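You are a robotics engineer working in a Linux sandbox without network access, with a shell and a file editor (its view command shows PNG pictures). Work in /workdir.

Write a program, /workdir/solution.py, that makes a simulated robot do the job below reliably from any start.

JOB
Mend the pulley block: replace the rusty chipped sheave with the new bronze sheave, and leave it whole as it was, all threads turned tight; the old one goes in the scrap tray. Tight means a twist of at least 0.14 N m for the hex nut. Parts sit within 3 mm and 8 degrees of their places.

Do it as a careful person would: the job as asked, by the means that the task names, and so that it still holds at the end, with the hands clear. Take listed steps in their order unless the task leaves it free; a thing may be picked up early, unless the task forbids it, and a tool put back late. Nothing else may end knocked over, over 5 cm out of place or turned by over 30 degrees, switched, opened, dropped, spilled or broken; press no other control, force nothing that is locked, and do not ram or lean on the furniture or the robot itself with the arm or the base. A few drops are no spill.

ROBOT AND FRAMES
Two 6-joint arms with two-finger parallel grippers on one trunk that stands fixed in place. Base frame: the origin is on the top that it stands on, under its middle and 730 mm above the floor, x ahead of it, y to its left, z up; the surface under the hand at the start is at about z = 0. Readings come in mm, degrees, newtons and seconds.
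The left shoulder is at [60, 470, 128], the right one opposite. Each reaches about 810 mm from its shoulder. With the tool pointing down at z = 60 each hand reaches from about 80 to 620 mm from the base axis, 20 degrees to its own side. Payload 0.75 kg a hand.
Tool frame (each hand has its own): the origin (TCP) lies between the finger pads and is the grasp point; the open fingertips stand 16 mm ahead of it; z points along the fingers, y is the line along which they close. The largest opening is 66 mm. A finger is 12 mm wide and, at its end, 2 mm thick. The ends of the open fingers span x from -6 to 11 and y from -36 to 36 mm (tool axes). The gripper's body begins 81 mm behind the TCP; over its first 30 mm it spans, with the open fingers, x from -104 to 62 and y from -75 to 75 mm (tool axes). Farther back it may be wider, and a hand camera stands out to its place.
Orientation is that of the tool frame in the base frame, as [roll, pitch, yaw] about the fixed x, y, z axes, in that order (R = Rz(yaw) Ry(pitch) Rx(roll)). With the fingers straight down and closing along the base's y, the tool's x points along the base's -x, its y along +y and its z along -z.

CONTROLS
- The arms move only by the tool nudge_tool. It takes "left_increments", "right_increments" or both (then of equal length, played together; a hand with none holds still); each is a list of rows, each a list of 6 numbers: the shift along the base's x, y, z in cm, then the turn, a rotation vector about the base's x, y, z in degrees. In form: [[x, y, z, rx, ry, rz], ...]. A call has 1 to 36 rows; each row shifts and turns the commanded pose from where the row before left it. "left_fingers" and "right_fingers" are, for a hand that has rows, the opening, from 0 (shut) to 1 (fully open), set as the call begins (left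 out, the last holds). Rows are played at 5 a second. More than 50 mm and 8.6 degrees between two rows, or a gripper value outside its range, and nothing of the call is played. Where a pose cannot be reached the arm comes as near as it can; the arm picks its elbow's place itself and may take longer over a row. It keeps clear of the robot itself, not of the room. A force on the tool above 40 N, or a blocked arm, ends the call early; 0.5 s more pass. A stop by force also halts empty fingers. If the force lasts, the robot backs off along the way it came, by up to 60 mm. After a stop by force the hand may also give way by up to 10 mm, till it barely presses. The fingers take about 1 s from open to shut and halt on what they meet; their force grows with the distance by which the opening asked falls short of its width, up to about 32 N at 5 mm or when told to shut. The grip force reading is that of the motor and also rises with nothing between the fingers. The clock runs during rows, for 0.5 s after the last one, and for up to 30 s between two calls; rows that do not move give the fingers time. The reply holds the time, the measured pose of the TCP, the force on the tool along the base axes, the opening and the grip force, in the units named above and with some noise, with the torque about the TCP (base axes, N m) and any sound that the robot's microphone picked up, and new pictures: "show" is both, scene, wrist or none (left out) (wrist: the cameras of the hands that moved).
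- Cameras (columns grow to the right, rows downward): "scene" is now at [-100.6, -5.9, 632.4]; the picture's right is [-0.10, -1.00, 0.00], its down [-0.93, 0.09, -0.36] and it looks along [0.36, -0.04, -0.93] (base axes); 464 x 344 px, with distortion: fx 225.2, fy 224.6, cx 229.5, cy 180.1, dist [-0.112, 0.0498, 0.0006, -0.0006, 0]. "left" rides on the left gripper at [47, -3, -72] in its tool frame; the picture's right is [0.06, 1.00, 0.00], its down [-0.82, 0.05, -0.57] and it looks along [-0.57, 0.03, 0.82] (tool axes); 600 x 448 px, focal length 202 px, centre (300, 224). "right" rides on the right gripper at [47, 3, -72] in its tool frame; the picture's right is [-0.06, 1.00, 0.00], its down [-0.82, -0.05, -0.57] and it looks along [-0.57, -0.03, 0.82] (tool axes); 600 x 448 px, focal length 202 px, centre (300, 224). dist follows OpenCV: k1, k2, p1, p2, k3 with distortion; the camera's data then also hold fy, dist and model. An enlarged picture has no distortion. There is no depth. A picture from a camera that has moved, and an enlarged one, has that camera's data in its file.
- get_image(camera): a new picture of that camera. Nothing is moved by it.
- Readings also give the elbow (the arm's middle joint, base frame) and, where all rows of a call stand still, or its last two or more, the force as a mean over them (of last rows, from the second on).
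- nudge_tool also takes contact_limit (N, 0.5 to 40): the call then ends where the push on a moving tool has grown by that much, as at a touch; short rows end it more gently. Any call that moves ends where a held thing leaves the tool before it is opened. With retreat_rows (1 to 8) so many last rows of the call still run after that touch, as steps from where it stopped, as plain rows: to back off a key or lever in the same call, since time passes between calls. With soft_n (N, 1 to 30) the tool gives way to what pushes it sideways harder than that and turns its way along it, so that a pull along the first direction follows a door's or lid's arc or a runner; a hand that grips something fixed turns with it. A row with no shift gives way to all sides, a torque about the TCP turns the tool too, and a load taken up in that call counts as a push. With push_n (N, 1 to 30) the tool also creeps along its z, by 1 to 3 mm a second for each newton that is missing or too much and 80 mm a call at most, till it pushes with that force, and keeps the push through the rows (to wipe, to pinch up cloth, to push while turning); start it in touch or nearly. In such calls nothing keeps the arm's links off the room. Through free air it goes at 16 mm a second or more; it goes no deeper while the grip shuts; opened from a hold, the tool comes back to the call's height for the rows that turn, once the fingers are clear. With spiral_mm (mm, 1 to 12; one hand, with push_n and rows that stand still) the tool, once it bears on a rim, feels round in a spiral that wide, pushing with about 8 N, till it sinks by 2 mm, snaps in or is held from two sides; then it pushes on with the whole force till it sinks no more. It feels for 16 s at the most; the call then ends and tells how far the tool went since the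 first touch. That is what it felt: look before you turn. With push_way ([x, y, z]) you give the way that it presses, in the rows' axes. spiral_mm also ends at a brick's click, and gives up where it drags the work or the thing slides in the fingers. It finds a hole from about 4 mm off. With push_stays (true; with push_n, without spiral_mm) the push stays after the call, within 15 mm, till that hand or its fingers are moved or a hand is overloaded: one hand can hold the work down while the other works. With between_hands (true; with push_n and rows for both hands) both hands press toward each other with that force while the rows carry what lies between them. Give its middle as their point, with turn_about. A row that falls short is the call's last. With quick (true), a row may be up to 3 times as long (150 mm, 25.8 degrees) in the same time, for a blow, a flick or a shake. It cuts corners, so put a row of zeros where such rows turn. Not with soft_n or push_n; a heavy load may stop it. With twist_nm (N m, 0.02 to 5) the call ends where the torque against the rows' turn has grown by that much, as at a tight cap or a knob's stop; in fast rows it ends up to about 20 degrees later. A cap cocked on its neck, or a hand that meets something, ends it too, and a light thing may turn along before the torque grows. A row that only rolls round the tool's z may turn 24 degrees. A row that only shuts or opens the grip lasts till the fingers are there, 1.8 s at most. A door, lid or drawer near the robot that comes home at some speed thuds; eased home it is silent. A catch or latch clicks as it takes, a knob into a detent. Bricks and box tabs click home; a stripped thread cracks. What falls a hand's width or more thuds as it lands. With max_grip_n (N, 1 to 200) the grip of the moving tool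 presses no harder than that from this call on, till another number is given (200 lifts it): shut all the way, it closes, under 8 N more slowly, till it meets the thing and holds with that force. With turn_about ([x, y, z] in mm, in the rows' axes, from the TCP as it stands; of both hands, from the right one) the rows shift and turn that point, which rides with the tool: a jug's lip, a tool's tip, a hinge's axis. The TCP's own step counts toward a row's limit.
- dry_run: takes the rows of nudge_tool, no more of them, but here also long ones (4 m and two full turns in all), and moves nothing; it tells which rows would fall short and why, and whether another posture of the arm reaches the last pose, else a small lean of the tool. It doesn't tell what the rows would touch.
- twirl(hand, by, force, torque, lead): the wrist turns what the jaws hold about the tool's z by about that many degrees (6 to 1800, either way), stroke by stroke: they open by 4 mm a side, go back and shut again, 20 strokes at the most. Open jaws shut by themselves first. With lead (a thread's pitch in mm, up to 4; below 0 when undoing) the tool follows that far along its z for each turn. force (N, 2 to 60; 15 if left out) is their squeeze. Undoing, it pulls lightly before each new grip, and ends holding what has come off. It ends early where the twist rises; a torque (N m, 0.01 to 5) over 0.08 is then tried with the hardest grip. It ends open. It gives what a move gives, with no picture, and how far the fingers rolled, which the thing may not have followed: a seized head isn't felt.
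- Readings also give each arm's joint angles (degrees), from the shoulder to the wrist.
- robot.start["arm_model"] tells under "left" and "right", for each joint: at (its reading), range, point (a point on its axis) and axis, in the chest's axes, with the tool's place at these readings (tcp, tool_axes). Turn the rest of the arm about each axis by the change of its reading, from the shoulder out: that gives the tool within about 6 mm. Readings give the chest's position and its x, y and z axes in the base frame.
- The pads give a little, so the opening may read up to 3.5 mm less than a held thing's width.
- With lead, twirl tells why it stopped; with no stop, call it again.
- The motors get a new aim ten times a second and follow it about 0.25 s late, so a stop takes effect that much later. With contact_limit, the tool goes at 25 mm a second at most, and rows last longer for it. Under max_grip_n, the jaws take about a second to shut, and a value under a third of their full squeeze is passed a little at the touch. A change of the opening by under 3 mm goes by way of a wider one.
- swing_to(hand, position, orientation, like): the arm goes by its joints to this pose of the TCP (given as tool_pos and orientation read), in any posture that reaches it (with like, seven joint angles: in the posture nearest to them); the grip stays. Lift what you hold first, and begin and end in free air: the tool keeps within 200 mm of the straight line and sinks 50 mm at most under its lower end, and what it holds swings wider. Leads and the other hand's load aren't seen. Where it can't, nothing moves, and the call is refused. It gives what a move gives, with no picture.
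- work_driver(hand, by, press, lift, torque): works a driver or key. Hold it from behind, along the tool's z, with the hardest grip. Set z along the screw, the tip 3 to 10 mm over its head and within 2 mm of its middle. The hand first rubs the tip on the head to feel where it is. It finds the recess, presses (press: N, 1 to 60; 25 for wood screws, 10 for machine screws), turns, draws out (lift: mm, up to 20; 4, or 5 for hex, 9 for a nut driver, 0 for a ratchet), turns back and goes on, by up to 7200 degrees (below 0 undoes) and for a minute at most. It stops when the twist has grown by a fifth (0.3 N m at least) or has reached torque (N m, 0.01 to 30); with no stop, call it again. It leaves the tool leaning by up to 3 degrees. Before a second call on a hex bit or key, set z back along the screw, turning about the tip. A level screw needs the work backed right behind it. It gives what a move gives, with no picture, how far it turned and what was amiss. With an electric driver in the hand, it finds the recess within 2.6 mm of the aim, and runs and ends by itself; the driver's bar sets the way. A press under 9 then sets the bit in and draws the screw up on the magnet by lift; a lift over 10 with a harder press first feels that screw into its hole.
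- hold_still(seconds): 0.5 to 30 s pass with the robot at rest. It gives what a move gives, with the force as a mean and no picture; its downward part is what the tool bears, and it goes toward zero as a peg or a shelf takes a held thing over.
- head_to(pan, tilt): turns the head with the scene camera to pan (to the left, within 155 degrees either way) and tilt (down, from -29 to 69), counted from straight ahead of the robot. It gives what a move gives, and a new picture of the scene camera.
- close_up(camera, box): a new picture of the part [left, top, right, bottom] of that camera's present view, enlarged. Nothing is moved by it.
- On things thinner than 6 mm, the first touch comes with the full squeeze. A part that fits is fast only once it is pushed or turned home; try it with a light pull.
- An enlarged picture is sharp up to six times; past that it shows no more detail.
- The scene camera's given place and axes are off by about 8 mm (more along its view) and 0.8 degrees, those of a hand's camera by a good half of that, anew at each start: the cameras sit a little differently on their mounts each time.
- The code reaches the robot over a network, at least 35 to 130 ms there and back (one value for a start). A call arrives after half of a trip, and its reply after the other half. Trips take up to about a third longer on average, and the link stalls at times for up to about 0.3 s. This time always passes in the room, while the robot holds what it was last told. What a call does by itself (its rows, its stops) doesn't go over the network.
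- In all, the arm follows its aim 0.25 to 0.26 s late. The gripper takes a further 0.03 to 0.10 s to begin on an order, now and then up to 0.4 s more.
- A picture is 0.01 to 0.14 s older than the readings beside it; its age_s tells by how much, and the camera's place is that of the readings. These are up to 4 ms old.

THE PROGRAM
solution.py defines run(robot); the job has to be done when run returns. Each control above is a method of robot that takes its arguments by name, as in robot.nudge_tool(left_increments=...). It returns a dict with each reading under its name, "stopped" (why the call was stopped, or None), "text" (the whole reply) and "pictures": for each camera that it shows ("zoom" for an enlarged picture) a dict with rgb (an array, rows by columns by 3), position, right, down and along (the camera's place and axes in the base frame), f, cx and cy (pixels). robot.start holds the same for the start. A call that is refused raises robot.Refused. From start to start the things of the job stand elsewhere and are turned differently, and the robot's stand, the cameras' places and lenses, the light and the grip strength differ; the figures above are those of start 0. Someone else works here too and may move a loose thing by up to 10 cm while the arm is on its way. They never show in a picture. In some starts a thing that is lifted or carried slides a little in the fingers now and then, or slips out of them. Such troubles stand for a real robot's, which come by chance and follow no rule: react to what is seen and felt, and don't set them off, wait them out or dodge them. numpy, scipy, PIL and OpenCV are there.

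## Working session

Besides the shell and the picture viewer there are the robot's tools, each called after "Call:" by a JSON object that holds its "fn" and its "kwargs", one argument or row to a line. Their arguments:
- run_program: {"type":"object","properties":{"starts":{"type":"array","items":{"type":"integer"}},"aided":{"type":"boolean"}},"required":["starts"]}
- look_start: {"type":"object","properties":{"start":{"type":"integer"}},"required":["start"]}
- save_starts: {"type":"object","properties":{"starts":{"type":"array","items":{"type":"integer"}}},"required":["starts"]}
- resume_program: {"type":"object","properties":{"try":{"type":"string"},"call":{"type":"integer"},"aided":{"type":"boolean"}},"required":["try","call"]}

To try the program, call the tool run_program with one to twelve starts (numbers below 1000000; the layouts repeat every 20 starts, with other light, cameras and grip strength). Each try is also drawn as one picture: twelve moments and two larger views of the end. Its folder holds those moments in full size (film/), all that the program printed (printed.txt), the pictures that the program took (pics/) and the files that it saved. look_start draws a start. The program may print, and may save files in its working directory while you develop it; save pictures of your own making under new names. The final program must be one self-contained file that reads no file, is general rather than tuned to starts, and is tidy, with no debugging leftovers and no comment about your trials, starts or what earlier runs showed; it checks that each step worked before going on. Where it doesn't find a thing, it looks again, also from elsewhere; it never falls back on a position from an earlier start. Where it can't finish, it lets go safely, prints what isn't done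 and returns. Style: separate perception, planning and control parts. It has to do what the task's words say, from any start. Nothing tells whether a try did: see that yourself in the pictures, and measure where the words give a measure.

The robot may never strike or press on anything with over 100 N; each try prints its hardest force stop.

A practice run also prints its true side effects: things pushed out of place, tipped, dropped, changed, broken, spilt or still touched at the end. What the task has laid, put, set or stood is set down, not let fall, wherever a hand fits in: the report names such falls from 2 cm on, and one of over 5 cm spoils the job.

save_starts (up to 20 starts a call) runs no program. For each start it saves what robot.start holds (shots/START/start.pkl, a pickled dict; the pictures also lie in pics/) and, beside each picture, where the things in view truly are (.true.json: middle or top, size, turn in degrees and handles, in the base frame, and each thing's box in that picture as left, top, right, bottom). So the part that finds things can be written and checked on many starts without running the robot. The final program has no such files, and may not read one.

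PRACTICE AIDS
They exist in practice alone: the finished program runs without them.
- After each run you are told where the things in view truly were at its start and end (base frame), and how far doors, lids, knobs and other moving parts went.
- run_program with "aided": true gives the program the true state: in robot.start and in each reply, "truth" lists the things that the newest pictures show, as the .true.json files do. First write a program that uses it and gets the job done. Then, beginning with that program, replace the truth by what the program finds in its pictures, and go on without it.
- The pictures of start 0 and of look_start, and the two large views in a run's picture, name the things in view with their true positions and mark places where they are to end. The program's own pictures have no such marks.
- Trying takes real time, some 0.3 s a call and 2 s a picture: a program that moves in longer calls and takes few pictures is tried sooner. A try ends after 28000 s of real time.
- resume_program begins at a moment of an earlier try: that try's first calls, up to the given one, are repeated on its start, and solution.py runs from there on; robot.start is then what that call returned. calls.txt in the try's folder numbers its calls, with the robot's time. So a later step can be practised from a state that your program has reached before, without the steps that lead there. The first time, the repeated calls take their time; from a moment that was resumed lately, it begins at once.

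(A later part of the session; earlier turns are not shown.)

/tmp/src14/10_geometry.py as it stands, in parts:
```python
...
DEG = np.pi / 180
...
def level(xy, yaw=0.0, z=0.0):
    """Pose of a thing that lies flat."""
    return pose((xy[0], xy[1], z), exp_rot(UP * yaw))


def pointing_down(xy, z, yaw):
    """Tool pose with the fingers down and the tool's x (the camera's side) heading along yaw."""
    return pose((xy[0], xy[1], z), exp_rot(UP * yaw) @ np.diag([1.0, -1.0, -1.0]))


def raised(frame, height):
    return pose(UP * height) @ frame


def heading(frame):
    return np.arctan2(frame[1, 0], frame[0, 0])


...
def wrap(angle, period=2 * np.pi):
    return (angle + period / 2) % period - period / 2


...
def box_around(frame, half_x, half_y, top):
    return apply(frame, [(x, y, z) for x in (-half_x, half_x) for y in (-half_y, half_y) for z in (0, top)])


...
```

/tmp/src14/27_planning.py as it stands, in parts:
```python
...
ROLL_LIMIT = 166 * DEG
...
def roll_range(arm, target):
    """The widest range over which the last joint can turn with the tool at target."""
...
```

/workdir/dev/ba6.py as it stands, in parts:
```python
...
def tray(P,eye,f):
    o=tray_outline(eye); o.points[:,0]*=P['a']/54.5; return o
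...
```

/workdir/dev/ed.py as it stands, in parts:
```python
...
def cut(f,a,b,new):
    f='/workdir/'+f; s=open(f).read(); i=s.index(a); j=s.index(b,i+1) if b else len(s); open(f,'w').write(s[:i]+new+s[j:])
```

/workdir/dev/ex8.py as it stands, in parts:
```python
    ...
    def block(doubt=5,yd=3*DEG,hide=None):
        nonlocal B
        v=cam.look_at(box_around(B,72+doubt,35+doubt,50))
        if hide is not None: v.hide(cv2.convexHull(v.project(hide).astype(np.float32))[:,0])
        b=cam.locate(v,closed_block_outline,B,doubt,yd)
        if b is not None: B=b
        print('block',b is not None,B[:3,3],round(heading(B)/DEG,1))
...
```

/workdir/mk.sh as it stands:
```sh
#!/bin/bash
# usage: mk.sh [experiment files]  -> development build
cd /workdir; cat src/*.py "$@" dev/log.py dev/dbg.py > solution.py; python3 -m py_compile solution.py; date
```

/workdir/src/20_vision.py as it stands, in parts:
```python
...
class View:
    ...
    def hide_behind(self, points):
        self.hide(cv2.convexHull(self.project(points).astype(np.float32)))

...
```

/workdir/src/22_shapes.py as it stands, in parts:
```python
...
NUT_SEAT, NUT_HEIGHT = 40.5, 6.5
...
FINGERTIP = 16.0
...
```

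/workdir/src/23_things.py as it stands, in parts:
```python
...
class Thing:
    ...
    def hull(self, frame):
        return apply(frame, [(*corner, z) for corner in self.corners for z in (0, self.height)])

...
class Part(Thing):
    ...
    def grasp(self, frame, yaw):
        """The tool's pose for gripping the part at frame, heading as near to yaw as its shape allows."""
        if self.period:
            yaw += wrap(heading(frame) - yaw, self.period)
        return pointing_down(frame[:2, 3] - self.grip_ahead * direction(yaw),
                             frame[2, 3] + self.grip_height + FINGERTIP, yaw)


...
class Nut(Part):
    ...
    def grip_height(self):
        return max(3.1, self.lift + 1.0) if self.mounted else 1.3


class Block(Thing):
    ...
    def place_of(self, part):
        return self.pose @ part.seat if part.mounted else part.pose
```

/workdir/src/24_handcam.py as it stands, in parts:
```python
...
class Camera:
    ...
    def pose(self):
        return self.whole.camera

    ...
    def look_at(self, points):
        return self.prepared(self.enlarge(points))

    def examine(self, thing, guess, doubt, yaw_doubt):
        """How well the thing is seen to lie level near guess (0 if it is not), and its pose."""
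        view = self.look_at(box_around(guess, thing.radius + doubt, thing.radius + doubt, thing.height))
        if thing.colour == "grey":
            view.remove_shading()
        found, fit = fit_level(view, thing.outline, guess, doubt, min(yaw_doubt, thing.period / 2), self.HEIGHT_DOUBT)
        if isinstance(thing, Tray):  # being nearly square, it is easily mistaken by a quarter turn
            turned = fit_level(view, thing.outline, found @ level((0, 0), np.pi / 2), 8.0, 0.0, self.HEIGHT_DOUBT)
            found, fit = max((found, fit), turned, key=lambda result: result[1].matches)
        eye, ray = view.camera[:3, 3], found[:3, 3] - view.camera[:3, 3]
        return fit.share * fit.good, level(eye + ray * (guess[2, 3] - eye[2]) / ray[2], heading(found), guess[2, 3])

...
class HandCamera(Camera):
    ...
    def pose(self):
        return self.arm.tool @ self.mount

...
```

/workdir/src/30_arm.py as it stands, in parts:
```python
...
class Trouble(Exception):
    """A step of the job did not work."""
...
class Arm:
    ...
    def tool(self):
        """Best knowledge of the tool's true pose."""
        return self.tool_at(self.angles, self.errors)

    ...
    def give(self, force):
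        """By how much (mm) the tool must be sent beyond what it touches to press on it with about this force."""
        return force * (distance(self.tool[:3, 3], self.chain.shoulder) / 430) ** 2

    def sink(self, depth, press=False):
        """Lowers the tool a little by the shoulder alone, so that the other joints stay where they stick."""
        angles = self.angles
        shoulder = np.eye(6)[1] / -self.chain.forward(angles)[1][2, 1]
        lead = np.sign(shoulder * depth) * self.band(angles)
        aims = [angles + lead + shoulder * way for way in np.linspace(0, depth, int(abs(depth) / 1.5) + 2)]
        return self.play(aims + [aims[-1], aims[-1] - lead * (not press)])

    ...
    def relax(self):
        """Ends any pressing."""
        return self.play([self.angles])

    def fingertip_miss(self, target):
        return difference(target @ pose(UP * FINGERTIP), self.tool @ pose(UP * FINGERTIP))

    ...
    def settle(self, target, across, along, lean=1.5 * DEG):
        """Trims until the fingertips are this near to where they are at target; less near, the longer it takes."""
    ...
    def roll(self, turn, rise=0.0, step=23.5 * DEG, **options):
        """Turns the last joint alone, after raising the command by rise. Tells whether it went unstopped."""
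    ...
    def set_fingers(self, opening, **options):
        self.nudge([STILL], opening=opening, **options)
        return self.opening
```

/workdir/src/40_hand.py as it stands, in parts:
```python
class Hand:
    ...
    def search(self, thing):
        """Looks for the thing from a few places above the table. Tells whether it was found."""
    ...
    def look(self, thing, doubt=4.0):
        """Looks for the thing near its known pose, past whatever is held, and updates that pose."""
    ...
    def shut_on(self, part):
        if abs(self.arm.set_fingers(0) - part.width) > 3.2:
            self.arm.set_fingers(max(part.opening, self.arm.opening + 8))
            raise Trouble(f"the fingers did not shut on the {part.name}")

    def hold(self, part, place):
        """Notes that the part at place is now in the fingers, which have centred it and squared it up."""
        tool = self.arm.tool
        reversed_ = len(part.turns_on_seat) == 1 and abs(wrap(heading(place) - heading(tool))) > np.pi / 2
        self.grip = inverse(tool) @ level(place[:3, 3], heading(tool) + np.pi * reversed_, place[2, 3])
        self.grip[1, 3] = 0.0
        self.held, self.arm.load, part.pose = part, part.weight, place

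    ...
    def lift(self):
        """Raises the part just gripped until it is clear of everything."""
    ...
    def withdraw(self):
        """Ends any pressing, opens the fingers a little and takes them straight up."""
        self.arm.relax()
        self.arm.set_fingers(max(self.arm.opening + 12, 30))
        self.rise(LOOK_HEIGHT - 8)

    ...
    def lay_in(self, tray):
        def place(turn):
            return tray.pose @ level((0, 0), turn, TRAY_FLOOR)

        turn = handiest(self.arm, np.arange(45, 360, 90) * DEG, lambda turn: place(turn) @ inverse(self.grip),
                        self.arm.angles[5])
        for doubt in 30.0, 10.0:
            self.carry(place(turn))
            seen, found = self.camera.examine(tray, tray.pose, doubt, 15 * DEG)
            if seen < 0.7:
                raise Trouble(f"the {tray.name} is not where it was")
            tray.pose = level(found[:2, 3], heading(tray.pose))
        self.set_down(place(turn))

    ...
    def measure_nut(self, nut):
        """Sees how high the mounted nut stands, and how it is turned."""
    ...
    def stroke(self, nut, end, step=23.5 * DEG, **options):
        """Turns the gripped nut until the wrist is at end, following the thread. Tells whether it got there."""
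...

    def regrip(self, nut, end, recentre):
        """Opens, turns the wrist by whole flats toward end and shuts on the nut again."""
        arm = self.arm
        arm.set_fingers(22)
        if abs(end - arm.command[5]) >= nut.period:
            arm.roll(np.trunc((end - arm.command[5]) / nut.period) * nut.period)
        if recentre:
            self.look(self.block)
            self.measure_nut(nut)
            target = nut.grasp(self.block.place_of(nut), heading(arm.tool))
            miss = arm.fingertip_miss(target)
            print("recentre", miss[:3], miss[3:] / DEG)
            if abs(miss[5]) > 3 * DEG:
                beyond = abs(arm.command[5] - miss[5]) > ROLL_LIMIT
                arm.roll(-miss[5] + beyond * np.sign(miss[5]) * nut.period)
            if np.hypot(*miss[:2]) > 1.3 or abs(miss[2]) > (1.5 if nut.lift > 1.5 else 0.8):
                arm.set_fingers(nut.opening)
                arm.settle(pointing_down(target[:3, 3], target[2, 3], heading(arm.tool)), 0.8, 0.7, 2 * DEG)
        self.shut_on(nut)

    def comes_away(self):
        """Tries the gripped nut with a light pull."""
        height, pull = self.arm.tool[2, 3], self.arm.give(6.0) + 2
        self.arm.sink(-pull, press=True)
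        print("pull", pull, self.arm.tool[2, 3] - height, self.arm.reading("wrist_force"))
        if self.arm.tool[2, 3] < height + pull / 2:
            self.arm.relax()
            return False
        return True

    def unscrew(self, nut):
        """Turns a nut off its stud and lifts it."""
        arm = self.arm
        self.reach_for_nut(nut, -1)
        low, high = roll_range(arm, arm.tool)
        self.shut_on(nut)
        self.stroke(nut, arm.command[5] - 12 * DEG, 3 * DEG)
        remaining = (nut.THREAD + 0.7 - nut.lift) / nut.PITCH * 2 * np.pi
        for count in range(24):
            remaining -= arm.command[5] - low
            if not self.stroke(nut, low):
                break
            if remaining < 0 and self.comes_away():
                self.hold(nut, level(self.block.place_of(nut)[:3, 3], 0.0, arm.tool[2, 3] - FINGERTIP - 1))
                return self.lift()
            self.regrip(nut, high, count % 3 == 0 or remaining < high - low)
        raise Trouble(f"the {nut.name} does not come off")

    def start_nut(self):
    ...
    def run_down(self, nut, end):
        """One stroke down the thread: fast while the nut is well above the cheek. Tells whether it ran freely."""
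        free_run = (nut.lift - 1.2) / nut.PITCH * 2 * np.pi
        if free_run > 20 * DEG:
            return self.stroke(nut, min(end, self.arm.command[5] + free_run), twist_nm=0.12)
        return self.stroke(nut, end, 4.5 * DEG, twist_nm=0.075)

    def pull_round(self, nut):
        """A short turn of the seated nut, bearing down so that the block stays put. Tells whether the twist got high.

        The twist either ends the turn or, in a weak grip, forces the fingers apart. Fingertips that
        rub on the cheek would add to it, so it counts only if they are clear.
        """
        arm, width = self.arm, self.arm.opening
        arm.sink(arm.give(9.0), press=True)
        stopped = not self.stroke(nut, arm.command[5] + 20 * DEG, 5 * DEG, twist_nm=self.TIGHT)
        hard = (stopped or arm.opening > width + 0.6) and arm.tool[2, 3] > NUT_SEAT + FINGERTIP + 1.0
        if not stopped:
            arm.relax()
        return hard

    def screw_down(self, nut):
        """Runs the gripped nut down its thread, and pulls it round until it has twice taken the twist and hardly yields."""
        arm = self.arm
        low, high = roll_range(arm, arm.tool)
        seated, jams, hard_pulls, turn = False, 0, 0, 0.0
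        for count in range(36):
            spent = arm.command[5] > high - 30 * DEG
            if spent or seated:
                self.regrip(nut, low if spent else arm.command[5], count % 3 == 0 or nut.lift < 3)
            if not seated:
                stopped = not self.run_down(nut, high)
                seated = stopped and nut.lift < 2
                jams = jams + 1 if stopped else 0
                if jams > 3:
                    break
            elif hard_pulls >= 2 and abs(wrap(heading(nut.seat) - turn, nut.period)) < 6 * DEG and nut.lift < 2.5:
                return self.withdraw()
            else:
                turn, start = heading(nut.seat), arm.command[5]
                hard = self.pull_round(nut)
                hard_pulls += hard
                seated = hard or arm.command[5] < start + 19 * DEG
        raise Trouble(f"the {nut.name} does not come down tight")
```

```bash
cd /workdir && grep -v -E '^goal| fit ' runs/016_start20/out.txt | cut -c1-150 | awk '/STEP screw the first/{f=1} f' | grep -E 'STEP|stroke|nut turn|recentre|While|look pulley|trim|nudge' | sed -n '18,135p'
```

```text
   [340] look pulley block at [106.2  81.8] -75.2 moved [ 0.5 -0.5] -0.7 tool z 63.9 tilt 0.8
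   [341] nut turn -10.8
recentre [-0.73  0.99 -1.72] [-0.65  0.42  1.56]
   [343] l trim err [ 0.1 -0.7  2. ] [ 0.7 -0.2 -0.1] dq [ 0.   -0.06  0.02  0.05  0.21  0.17] sag [-0.1 -0.  -0.1 -0.   0.2 -0. ]
   [344] l trim err [-0.3 -0.6 -0.1] [ 0.8 -0.1  0.1] dq [-0.01  0.25  0.05  0.15 -0.11 -0.17] sag [-0.1  0.  -0.1 -0.1  0.3 -0. ]
stroke True 4.03 61.6 64.8 0.01 12.2
stroke True 3.41 61.5 64.4 0.059 12.2
stroke True 2.79 61.2 64.5 -0.01 12.2
   [357] look pulley block at [106.3  82.5] -75.2 moved [0.1 0.7] -0.0 tool z 61.3 tilt 0.9
   [358] nut turn -11.7
recentre [-0.56  0.98 -0.67] [-0.81  0.3   0.72]
stroke True 2.53 60.8 64.8 0.048 12.2
   [363] look pulley block at [106.5  82.2] -75.2 moved [ 0.3 -0.3] 0.0 tool z 61.2 tilt 0.8
   [364] nut turn -10.8
recentre [-0.84  0.98 -1.48] [-0.76  0.35  1.39]
stroke True 1.55 60.7 64.7 0.031 12.2
   [369] look pulley block at [106.9  81.4] -74.9 moved [ 0.4 -0.8] 0.3 tool z 61.0 tilt 1.0
   [370] nut turn -11.7
recentre [ 0.09 -0.18 -1.45] [-0.93  0.33  0.63]
stroke True 1.2 60.7 47.6 -0.039 12.2
   [375] look pulley block at [106.9  81.9] -75.1 moved [0.  0.5] -0.1 tool z 60.6 tilt 0.7
   [376] nut turn 5.9
recentre [-0.66  1.37 -1.  ] [-0.58  0.43  1.34]
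   [378] l trim err [ 0.  -0.4  0.7] [ 0.9 -0.4  0.2] dq [ 0.02  0.04  0.    0.04  0.18 -0.2 ] sag [-0.1  0.1 -0.1 -0.1  0.3  0.1]
   [379] l trim err [ 0.4 -0.8  0.8] [ 0.8 -0.6  0.2] dq [ 0.01 -0.   -0.02 -0.14 -0.09 -0.03] sag [-0.1  0.1 -0.1  0.   0.4  0.2]
   [380] l trim err [-0.1 -1.3  0.2] [ 0.8 -0.4 -0.1] dq [ 0.01  0.1  -0.04  0.15 -0.08  0.32] sag [-0.1  0.1 -0.1  0.   0.5  0.2]
   [381] l trim err [ 0.1 -0.4  0.2] [ 1.  -0.4 -0.1] dq [-0.02 -0.02  0.04 -0.03  0.18 -0.04] sag [-0.1  0.1 -0.1  0.   0.5  0.2]
stroke True 0.4 59.3 64.5 0.068 12.2
   [387] look pulley block at [107.   83.4] -75.3 moved [0.1 1.5] -0.2 tool z 59.3 tilt 1.2
   [388] nut turn -11.0
recentre [0.16 1.01 0.25] [-1.17  0.31  1.05]
stroke True -0.08 59.0 64.7 -0.019 12.2
   [394] look pulley block at [107.   83.5] -75.3 moved [-0.   0.1] -0.0 tool z 59.4 tilt 1.6
   [395] nut turn -11.0
recentre [0.36 0.05 0.22] [-1.56  0.26  1.02]
   [397] nudge_tool t=580.5: stopped in row 8 (left hand): the torque grew by the amount asked
stroke False -0.1 59.4 -85.6 0.033 12.2
   [400] look pulley block at [107.3  83.4] -75.5 moved [ 0.3 -0. ] -0.2 tool z 59.4 tilt 1.7
   [401] nut turn 21.1
recentre [-0.32 -0.52  0.16] [-1.7   0.32  1.75]
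stroke True -0.07 57.4 -66.0 0.152 13.5
   [406] nudge_tool t=591.1: stopped in row 5 (left hand): the held thing left the tool
stroke False -0.12 57.6 -49.5 0.003 0.0
   [409] look pulley block at [112.1  79.6] -75.9 moved [ 4.8 -3.8] -0.4 tool z 58.3 tilt 3.2
   [410] nut turn 17.6
recentre [ 8.98 -7.48  1.3 ] [ -3.23   0.01 -26.31]
   [413] l trim err [-0.8  0.5 -1.1] [ 0.6  0.1 -0.2] dq [-0.78 -0.33  0.47 -0.21 -2.7   0.91] sag [-0.1 -0.1  0.1  0.   0.3  0.2]
   [414] l trim err [0.2 1.3 2.3] [ 0.5 -0.1  0.1] dq [-0.05 -0.47  0.04 -0.24  0.28 -0.38] sag [-0.1  0.   0.   0.   0.   0.2]
   [415] l trim err [0.4 0.4 0.4] [ 0.4 -0.  -0.3] dq [-0.06  0.26 -0.04  0.14 -0.3   0.51] sag [-0.1  0.1  0.1  0.  -0.1  0. ]
   [418] nudge_tool t=605.7: stopped in row 3 (left hand): the torque grew by the amount asked
stroke False 0.04 56.8 -12.3 0.051 12.5
   [421] look pulley block at [111.8  79.6] -76.0 moved [-0.3 -0. ] -0.1 tool z 56.7 tilt 0.9
   [422] nut turn 13.1
recentre [-1.62 -0.74  2.94] [-0.87  0.15  5.65]
   [425] l trim err [ 0.1 -0.1  0.1] [0.5 0.1 0. ] dq [ 0.02 -0.35 -0.04  0.28  0.12  0.1 ] sag [-0.1  0.1  0.1  0.1 -0.1  0.1]
   [428] nudge_tool t=616.6: stopped in row 3 (left hand): the torque grew by the amount asked
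stroke False -0.03 56.6 -8.9 0.06 12.5
   [431] look pulley block at [111.6  79.8] -76.1 moved [-0.2  0.2] -0.1 tool z 56.6 tilt 1.0
   [432] nut turn 11.0
recentre [-0.29 -0.13  2.98] [-0.89 -0.38  6.48]
   [435] l trim err [ 0.3 -0.4  0.2] [ 0.5  0.4 -0.1] dq [-0.02 -0.39 -0.    0.08  0.05  0.12] sag [-0.1  0.1  0.1  0.  -0.1 -0. ]
   [438] nudge_tool t=627.3: stopped in row 3 (left hand): the torque grew by the amount asked
stroke False -0.03 56.4 -5.3 0.083 12.8
   [441] look pulley block at [112.2  80.2] -76.5 moved [0.6 0.4] -0.4 tool z 56.4 tilt 1.2
   [442] nut turn 10.5
recentre [-0.17 -0.35  3.21] [-1.1  -0.47  9.15]
   [445] l trim err [ 0.4  0.2 -0.2] [ 0.9  0.4 -0. ] dq [-0.   -0.36  0.03 -0.01  0.28 -0.  ] sag [-0.1  0.1  0.1  0.1 -0.1  0. ]
stroke True -0.07 56.3 4.9 0.212 13.4
   [450] nudge_tool t=640.7: stopped in row 4 (left hand): the torque grew by the amount asked
stroke False -0.1 56.7 15.1 -0.009 13.5
   [453] look pulley block at [113.7  79.7] -78.1 moved [ 1.5 -0.6] -1.6 tool z 56.5 tilt 1.7
   [454] nut turn 9.9
recentre [ 0.42 -2.69  3.05] [-1.37 -0.99 27.15]
   [457] l trim err [ 0.7 -1.4  1.6] [0.1 0.5 0.3] dq [-0.02 -0.6   0.   -0.01 -0.81 -0.29] sag [-0.1  0.2  0.1  0.1  0.   0.2]
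   [458] l trim err [ 0.4  0.8 -1.4] [ 1.   0.6 -0.3] dq [ 0.03  0.41 -0.02 -0.1   0.51  0.51] sag [-0.1  0.1  0.1  0.1 -0.1  0.1]
   [459] l trim err [ 0.2 -0.5  1.7] [0.4 0.6 0.3] dq [-0.01 -0.41  0.01  0.14 -0.21 -0.51] sag [-0.1  0.2  0.1  0.1 -0.1  0.2]
   [460] l trim err [-0.6 -0.2 -1.3] [ 0.7  0.9 -0.2] dq [ 0.02  0.4  -0.01  0.19 -0.01  0.52] sag [-0.1  0.1  0.1  0.  -0.1  0.1]
   [461] l trim err [ 1.1 -0.9  1.4] [0.3 0.4 0.1] dq [-0.03 -0.36 -0.   -0.41 -0.14 -0.41] sag [-0.1  0.2  0.1  0.1 -0.   0.2]
   [462] l trim err [ 0.2  0.5 -2.1] [ 1.   0.7 -0.2] dq [ 0.    0.51 -0.07  0.2   0.36  0.39] sag [-0.1  0.   0.1  0.1 -0.1  0.1]
   [463] l trim err [ 0.2  0.2 -0.2] [0.8 0.7 0.1] dq [ 0.02 -0.26  0.01 -0.01  0.01 -0.31] sag [-0.1  0.   0.1  0.2 -0.2  0.2]
stroke True -0.07 56.2 7.2 0.209 13.5
   [469] look pulley block at [114.1  79.7] -78.7 moved [0.4 0.1] -0.6 tool z 56.5 tilt 1.4
   [470] nut turn 9.9
recentre [ 1.42 -0.06  3.1 ] [-0.75 -1.24 18.48]
   [473] l trim err [ 0.2 -0.2  0.2] [0.7 0.7 0.2] dq [-0.03 -0.45  0.01 -0.29  0.21 -0.23] sag [-0.   0.   0.1  0.1 -0.2  0.2]
   [476] nudge_tool t=673.5: stopped in row 3 (left hand): the torque grew by the amount asked
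stroke False -0.04 56.0 -1.2 0.07 12.8
   [479] look pulley block at [114.4  79.7] -78.9 moved [ 0.3 -0.1] -0.2 tool z 56.4 tilt 1.4
   [480] nut turn 9.7
recentre [1.5  0.08 3.17] [-0.95 -1.09  9.62]
   [483] l trim err [-0.1 -0.1  1. ] [ 0.6  0.9 -0.1] dq [ 0.01 -0.62  0.08 -0.07  0.31  0.08] sag [-0.1  0.1  0.1  0.1 -0.2  0.2]
   [484] l trim err [ 0.9 -0.2  0.6] [ 0.7  0.8 -0. ] dq [-0.05  0.08 -0.05 -0.15 -0.03 -0.1 ] sag [-0.   0.1  0.1  0.1 -0.2  0.2]
stroke True -0.07 56.4 8.6 0.22 13.6
   [489] nudge_tool t=688.5: stopped in row 3 (left hand): the torque grew by the amount asked
stroke False -0.07 56.3 10.2 0.091 13.2
While trying to screw the first nut tight: the first nut does not come down tight.
STEP screw the first nut tight 696.0
   [499] look pulley block at [114.9  78.5] -80.3 moved [-5.2  2.3] 2.7 tool z 88.7 tilt 0.2
   [501] look pulley block at [120.4  75.8] -80.3 moved [ 0.3 -0.4] 0.0 tool z 73.2 tilt 0.3
   [502] nut turn 9.4
   [504] look pulley block at [120.8  75.4] -80.3 moved [ 0.5 -0.4] 0.0 tool z 59.1 tilt 0.1
   [505] l trim err [-0.8  0.3 -0.3] [-0.1 -0.  -0. ] dq [-0.   -0.01 -0.03  0.11 -0.02  0.18] sag [ 0.   0.2 -0.1 -0.  -0.1 -0. ]
   [506] l trim err [ 0.3  0.3 -0. ] [-0.1 -0.3  0.1] dq [-0.01 -0.   -0.06 -0.3   0.03 -0.31] sag [ 0.1  0.2 -0.   0.  -0.2  0. ]
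   [508] nudge_tool t=712.7: stopped in row 3 (left hand): the torque grew by the amount asked
stroke False -0.01 59.7 -127.1 0.0 12.2
   [511] look pulley block at [122.2  75.7] -82.1 moved [1.4 0.4] -1.8 tool z 59.8 tilt 0.3
   [512] nut turn 9.2
recentre [ 0.04  0.5  -0.2 ] [0.19 0.23 1.1 ]
stroke True -0.07 56.8 -107.3 0.11 13.5
   [517] nudge_tool t=722.7: stopped in row 2 (left hand): the torque grew by the amount asked
stroke False -0.07 56.9 -106.9 0.05 13.3
   [520] look pulley block at [122.5  76. ] -82.3 moved [0.3 0.2] -0.2 tool z 56.9 tilt 0.1
   [521] nut turn 8.8
recentre [2.69 2.   2.74] [-0.04 -0.04 20.85]
   [524] l trim err [-0.6  0.2 -1.3] [ 0.7 -0.7  0.1] dq [ 0.08 -0.11 -0.07 -0.8   0.75 -0.55] sag [ 0.   0.1  0.   0.  -0.3  0.2]
   [525] l trim err [-0.6 -0.7  0.4] [ 0.3 -0.8 -0.2] dq [-0.   -0.22  0.    0.02 -0.19  0.3 ] sag [ 0.   0.1  0.  -0.  -0.2  0.1]
stroke True -0.07 56.8 -108.8 0.153 13.3
   [530] nudge_tool t=737.5: stopped in row 3 (left hand): the torque grew by the amount asked
```

```bash
cd /workdir && for r in $(grep -l "left the tool" runs/01[0-6]*/out.txt); do echo "== $r"; grep -v -E '^goal| fit ' $r | grep -B5 -A1 -m1 "left the tool" | cut -c1-170; done
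```

```text
== runs/011_start12/out.txt
   [74] l trim err [-0.2  0.2  0.1] [ 1.5  0.3 -0.1] dq [ -0.1   1.1  -1.7   0.1   1.8 -30.4] sag [-0.1  0.2 -0.4 -0.1  0.1  0. ]
   [75] l move to [131.9  67.7  58.7] err [ 0.1 -1.3  0.9] [-0.1 -0.  -0.1] F [-0.4 -2.4 -0.1] w 31.9 
   [76] look pulley block at [155.9  28. ] -58.7 moved [ 0.1 -0.4] -0.1 tool z 59.6 tilt 0.1
   [77] l trim err [0.6 0.1 0.2] [ 0.3 -0.2 -0.1] dq [-0.   0.1  0.  -0.2  0.2 -0. ] sag [-0.1  0.2 -0.2  0.   0.   0. ]
stroke True 0.04 59.0 99.2 0.22 12.0
   [80] nudge_tool t=135.7: stopped in row 5 (left hand): the held thing left the tool
stroke False 0.26 59.0 36.3 -0.04 0.0
== runs/011_start3/out.txt
   [14] l move to [215.8   8.1  58.7] err [-0.2 -0.5  1.2] [-0.3 -0.1  0.2] F [ 2.1 -5.7  0.8] w 32.0 
   [15] look pulley block at [214.3 -37.9] 87.8 moved [ 0.4 -0.1] 0.1 tool z 60.2 tilt 0.4
   [16] l trim err [-0.1  0.1  2. ] [-0.2 -0.4 -0.1] dq [ 0.  -0.1  0.  -0.3  0.1 -0.1] sag [-0.1  0.1  0.1  0.1 -0.1 -0.1]
   [17] l trim err [-0.1 -0.2  0. ] [-0.3 -0.3 -0. ] dq [-0.   0.1  0.1  0.1 -0.4 -0. ] sag [-0.   0.2  0.1  0.1  0.1 -0.1]
stroke True 0.11 58.7 118.1 0.292 12.2
   [20] nudge_tool t=30.2: stopped in row 6 (left hand): the held thing left the tool
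stroke False 0.33 58.6 53.2 0.05 0.0
== runs/014_start5/out.txt
   [133] look pulley block at [179.7 121.3] -87.0 moved [-0.1 -0.4] -1.0 tool z 87.6 tilt 0.1
   [134] l move to [180.  118.8  70.1] err [ 0.8 -0.2  0.4] [ 0.1 -0.1  0. ] F [ 0.9 -1.2 -0.3] w 40.0 
   [135] look pulley block at [180.1 121.7] -87.0 moved [ 0.3 -0. ] 0.0 tool z 70.5 tilt 0.1
   [136] l move to [180.3 118.7  51.1] err [-0.5  1.2  0.2] [0.2 0.1 0.1] F [ 0.8 -0.8  0.1] w 40.0 
   [137] look pulley block at [180.4 121.5] -86.9 moved [ 0.3 -0.2] 0.0 tool z 51.5 tilt 0.1
   [139] nudge_tool t=227.4: stopped in row 12 (left hand): the held thing left the tool
   [140] l move to [180.2 119.7  86.9] err [ 0.4 -1.4  4.3] [-0.5 -0.2 -0.2] F [-0.9  1.8 -3.2] w 0.0 STOP
== runs/016_start10/out.txt
   [453] l trim err [ 0.  -0.9 -1. ] [ 0.1 -0.1 -0. ] dq [-0.01 -0.17 -0.07 -0.09 -0.34 -0.  ] sag [ 0.1  0.1  0.1 -0.1  0.1 -0.1]
   [454] l trim err [-0.1  0.6 -1. ] [ 0.4 -0.1 -0. ] dq [-0.02 -0.01  0.03 -0.09  0.36 -0.02] sag [ 0.1 -0.   0.1 -0.1  0.1 -0.1]
   [455] l trim err [0.8 0.6 0.5] [ 0.1 -0.3 -0.2] dq [-0.09 -0.35  0.2  -0.09 -0.31  0.19] sag [ 0.1  0.1 -0.  -0.1  0.2 -0.2]
   [456] l trim err [0.3 0.7 0.6] [ 0.1 -0.3  0. ] dq [ 0.07 -0.02  0.02 -0.02  0.04 -0.29] sag [ 0.1  0.1 -0.   0.1  0.1 -0. ]
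stroke True -0.05 57.0 33.5 0.181 13.6
   [461] nudge_tool t=668.9: stopped in row 21 (left hand): the held thing left the tool
stroke False -0.34 57.4 116.4 0.01 0.0
== runs/016_start17/out.txt
   [140] look pulley block at [163.3 -72.1] 76.7 moved [-1.1 -0.4] -0.1 tool z 71.8 tilt 0.1
   [141] r move to [164.  -69.2  51.1] err [ 1.  -0.6 -0.4] [-0.2  0.  -0. ] F [-2.2 -2.7 -1.1] w 40.0 
   [142] look pulley block at [163.4 -72.4] 76.7 moved [ 0.1 -0.3] -0.0 tool z 50.9 tilt 0.2
   [144] r move to [164.5 -69.6  86.4] err [ 1.2  2.1 -1.4] [ 0.1  0.  -0.1] F [ 2.7  8.5 -2.6] w 23.8 
   [145] grip upper cheek [ 2.8 -0.  22.5] lean [ 0.4 -0.1] changed [-0.1 -0.  -0.1] [-0.2 -0.2 -0. ]
   [146] nudge_tool t=241.6: stopped in row 9 (right hand): the held thing left the tool
   [147] r move to [336.6 -85.1  62.5] err [-53.9   9.2   2.6] [-0.5  0.3 -0.3] F [-3.4 -5.9 -2.2] w 0.0 STOP
== runs/016_start18/out.txt
   [237] look upper cheek at [447.9 162.2] -80.2 moved [-0.2  0.2] -0.0 tool z 21.0 tilt 0.2
   [238] l trim err [ 1.  -0.6  1.6] [-0.1  0.1 -0. ] dq [ 0.01  0.   -0.66  0.    0.54  0.  ] sag [ 0.1 -0.   0.5 -0.2 -0.4 -0.2]
   [239] l trim err [ 0.7 -0.1  0.8] [-0.   0.2 -0.1] dq [-0.02 -0.01  0.19  0.04 -0.13  0.07] sag [ 0.1 -0.   0.5 -0.2 -0.4 -0.3]
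   [241] l move to [449.3 159.2  63.5] err [ 0.8 -0.7 -2.4] [ 0.   0.  -0.1] F [ 1.8 -1.4 -4. ] w 23.7 
   [242] grip upper cheek [ 2.8  0.1 23. ] lean [-0.1 -0. ] changed [-0.5  0.1 -0.4] [ 0.   0.1 -0.1]
   [243] nudge_tool t=379.5: stopped in row 8 (left hand): the held thing left the tool
   [244] l move to [303.2 -10.5  86.9] err [82.2 88.9 -0.8] [-0.2 -0.3  0.7] F [ 5.8 -7.3  1.3] w 0.0 STOP
== runs/016_start20/out.txt
   [400] look pulley block at [107.3  83.4] -75.5 moved [ 0.3 -0. ] -0.2 tool z 59.4 tilt 1.7
lift -0.10134602134421167 -0.33726454924843097
   [401] nut turn 21.1
recentre [-0.32 -0.52  0.16] [-1.7   0.32  1.75]
stroke True -0.07 57.4 -66.0 0.152 13.5
   [406] nudge_tool t=591.1: stopped in row 5 (left hand): the held thing left the tool
stroke False -0.12 57.6 -49.5 0.003 0.0
```

```bash
cd /workdir && python3 - <<'EOF'
import glob,re
import numpy as np
for f in sorted(glob.glob('runs/01[346]*/out.txt')):
    ev=[]
    for l in open(f):
        m=re.search(r'\[(\d+)\] grip (.*?) \[(.*?)\] lean \[(.*?)\] changed \[(.*?)\] \[(.*?)\]',l)
        if m:
            d=np.array(m[5].split(),float); r=np.array(m[6].split(),float)
            if np.abs(d).max()>1.6 or np.abs(r).max()>3.5: ev.append(f"{m[1]}:{m[2].split()[0]} {m[2].split()[1]} d{d} r{r}")
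    print(f.split('/')[1],*ev,sep=' | ')
EOF
```

```text
013_start0
013_start1
013_start10
013_start11
013_start12
013_start2
013_start3
013_start4
013_start5
013_start6
013_start7
013_start8
014_start0 | 240:bronze sheave d[ 0.6 -0.1  2.6] r[0.5 0.1 0. ]
014_start1 | 204:bronze sheave d[ 2.1 -0.   0.5] r[ 0.6 -0.6  0. ]
014_start10
014_start11
014_start12
014_start2 | 76:first nut d[-0.7  0.  -2.6] r[0.2 0.7 0.7] | 225:bronze sheave d[-1.8  0.1  0.4] r[ 0.1 -0.3  0. ]
014_start3
014_start4
014_start5 | 176:rusty sheave d[ 1.  -0.1  1.9] r[ 0.1 -0.2 -0. ]
014_start6
014_start7
014_start8 | 87:first nut d[ 0.5 -0.1 -1.9] r[ 1.5 -0.3  0.8] | 265:bronze sheave d[0.3 0.1 2.5] r[-0.2  0.8 -0. ]
016_start10
016_start13 | 129:second nut d[ 2.2 -0.   1.4] r[0.7 1.6 0.3]
016_start14
016_start15
016_start16 | 124:second nut d[2.1 0.1 0.9] r[ 0.1  1.2 -0.1] | 219:bronze sheave d[0.1 0.1 2.8] r[-0.2  4.9  0. ]
016_start17 | 204:bronze sheave d[ 0.1 -0.4  2.7] r[ 0.1 -0.1 -0. ]
016_start18
016_start19 | 61:first nut d[1.8 0.  0.7] r[1.  1.1 0.4]
016_start20
016_start28
```

```bash
cd /workdir && cat dev/ed.py && rm -rf /tmp/src16 && cp -r src /tmp/src16 && PYTHONPATH=$PYTHONPATH:dev python3 - <<'EOF'
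import re
p='src/40_hand.py'; s=open(p).read()
def rep(a,b):
    global s
    assert s.count(a)==1,(s.count(a),a)
    s=s.replace(a,b)
a=s.index('    def regrip(self'); b=s.index('    def comes_away')
s=s[:a]+'''    def regrip(self, nut, end, recentre):
        """Opens, turns the wrist by whole flats toward end and shuts on the nut again."""
        arm = self.arm
        arm.set_fingers(22)
        if abs(end - arm.command[5]) >= nut.period:
            arm.roll(np.trunc((end - arm.command[5]) / nut.period) * nut.period)
        if recentre or abs(arm.tool[2, 3] - FINGERTIP - NUT_SEAT - nut.grip_height) > nut.height_play:
            self.recentre(nut)
        self.shut_on(nut)

    def recentre(self, nut):
        """Looks at the nut between the open fingers and sets them square round it."""
        arm = self.arm
        self.look(self.block)
        self.measure_nut(nut)
        target = nut.grasp(self.block.place_of(nut), heading(arm.tool))
        miss = arm.fingertip_miss(target)
        print("recentre", miss[:3], miss[3:] / DEG)
        if abs(miss[5]) > 3 * DEG:
            beyond = abs(arm.command[5] - miss[5]) > ROLL_LIMIT
            arm.roll(-miss[5] + beyond * np.sign(miss[5]) * nut.period)
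        if np.hypot(*miss[:2]) > 1.3 or abs(miss[2]) > nut.height_play:
            arm.set_fingers(nut.opening)
            arm.settle(pointing_down(target[:3, 3], target[2, 3], heading(arm.tool)), 0.8, 0.9 * nut.height_play, 2 * DEG)

'''+s[b:]
rep('''            remaining -= arm.command[5] - low
            if not self.stroke(nut, low):
                break
            if remaining < 0 and self.comes_away():
                self.hold(nut, level(self.block.place_of(nut)[:3, 3], 0.0, arm.tool[2, 3] - FINGERTIP - 1))
                return self.lift()
''','''            remaining -= arm.command[5] - low
            place, height = self.block.place_of(nut), arm.tool[2, 3]
            if not self.stroke(nut, low):
                break
            lifted_off = remaining < 2 * np.pi and arm.tool[2, 3] > height + 2.2
            if (remaining < 0 or lifted_off) and self.comes_away():
                self.hold(nut, raised(place, arm.tool[2, 3] - height))
                return self.lift()
''')
a=s.index('    def pull_round(self')
s=s[:a]+'''    def pull_round(self, nut):
        """A short turn of the seated nut, bearing down so that the block stays put. Tells whether the twist got high.

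        The twist either ends the turn or, in a weak grip, forces the fingers apart.
        """
        arm, width = self.arm, self.arm.opening
        arm.sink(arm.give(8.0), press=True)
        stopped = not self.stroke(nut, arm.command[5] + 20 * DEG, 5 * DEG, twist_nm=self.TIGHT)
        hard = stopped or arm.opening > width + 0.6
        if not stopped:
            arm.relax()
        return hard

    def tighten(self, nut, low, high):
        """Pulls the seated nut round until it has twice taken the twist and hardly yields. Tells whether it did."""
        hard_pulls, turn = 0, None
        for _ in range(6):
            self.regrip(nut, low if self.arm.command[5] > high - 30 * DEG else self.arm.command[5], True)
            yielded = 0.0 if turn is None else abs(wrap(heading(nut.seat) - turn, nut.period))
            if nut.lift > 2.5 or (yielded > 14 * DEG and not hard_pulls):
                break
            if hard_pulls >= 2 and yielded < 5 * DEG:
                return True
            turn = heading(nut.seat)
            hard_pulls += self.pull_round(nut)
        return False

    def screw_down(self, nut):
        """Runs the gripped nut down its thread and tightens it."""
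        low, high = roll_range(self.arm, self.arm.tool)
        stops = 0
        for count in range(36):
            if self.arm.command[5] > high - 30 * DEG:
                self.regrip(nut, low, count % 3 == 0 or nut.lift < 3)
            stops = 0 if self.run_down(nut, high) else stops + 1
            if stops and nut.lift < 2 and self.tighten(nut, low, high):
                return self.withdraw()
            if stops > 3:
                break
        raise Trouble(f"the {nut.name} does not come down tight")
'''
rep('''            seen, found = self.camera.examine(tray, tray.pose, doubt, 15 * DEG)
            if seen < 0.7:''','''            seen, found = self.camera.examine(tray, tray.pose, doubt, 15 * DEG, self.held.hull(self.arm.tool @ self.grip))
            if seen < 0.6:''')
open(p,'w').write(s)

p='src/23_things.py'; s=open(p).read()
rep('''        return max(3.1, self.lift + 1.0) if self.mounted else 1.3
''','''        return max(3.1, self.lift + 0.3) if self.mounted else 1.3

    @property
    def height_play(self):
        """How far off that height the fingers may shut."""
        return 0.8 + 0.2 * max(0.0, self.lift)
''')
open(p,'w').write(s)

p='src/24_handcam.py'; s=open(p).read()
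rep('''    def examine(self, thing, guess, doubt, yaw_doubt):
        """How well the thing is seen to lie level near guess (0 if it is not), and its pose."""
        view = self.look_at(box_around(guess, thing.radius + doubt, thing.radius + doubt, thing.height))
''','''    def examine(self, thing, guess, doubt, yaw_doubt, in_front=None):
        """How well the thing is seen to lie level near guess (0 if it is not), and its pose."""
        view = self.look_at(box_around(guess, thing.radius + doubt, thing.radius + doubt, thing.height))
        if in_front is not None:
            view.hide_behind(in_front)
''')
open(p,'w').write(s)
EOF
python3 dev/lint.py; ./mk.sh
```

```text
def sub(f,a,b,n=1):
    f='/workdir/'+f; s=open(f).read(); assert s.count(a)>=1,(f,a); open(f,'w').write(s.replace(a,b) if n==0 else s.replace(a,b,n))
def cut(f,a,b,new):
    f='/workdir/'+f; s=open(f).read(); i=s.index(a); j=s.index(b,i+1) if b else len(s); open(f,'w').write(s[:i]+new+s[j:])
unused local roll_range angles
unknown attrs ['Refused']
never used []
long lines 13
constructed ['take off the first nut', 'take off the second nut', 'take off the upper cheek', 'put the rusty sheave in the scrap tray', 'put on the bronze sheave', 'put on the upper cheek', 'screw the first nut tight', 'screw the second nut tight']
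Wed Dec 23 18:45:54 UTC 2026
```

```bash
cd /workdir && PYTHONPATH=$PYTHONPATH:dev python3 - <<'EOF'
from ed import *
cut('src/40_hand.py','    def tighten(self','    def screw_down','''    def tighten(self, nut, low, high):
        """Pulls the seated nut round until it has twice taken the twist and hardly yields. Tells whether it did."""
        def grip_afresh():
            self.regrip(nut, low if self.arm.command[5] > high - 30 * DEG else self.arm.command[5], True)
            return heading(nut.seat)

        hard_pulls, turn = 0, grip_afresh()
        for _ in range(5):
            if nut.lift > 2.5:
                break
            hard = self.pull_round(nut)
            before, turn = turn, grip_afresh()
            hard_pulls, yielded = hard_pulls + hard, abs(wrap(turn - before, nut.period))
            if hard_pulls >= 2 and yielded < 5 * DEG:
                return True
            if not hard and yielded > 14 * DEG:
                break
        return False

''')
EOF
python3 dev/lint.py | head -3; ./mk.sh
```

```text
unused local roll_range angles
unknown attrs ['Refused']
never used []
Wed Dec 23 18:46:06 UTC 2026
```

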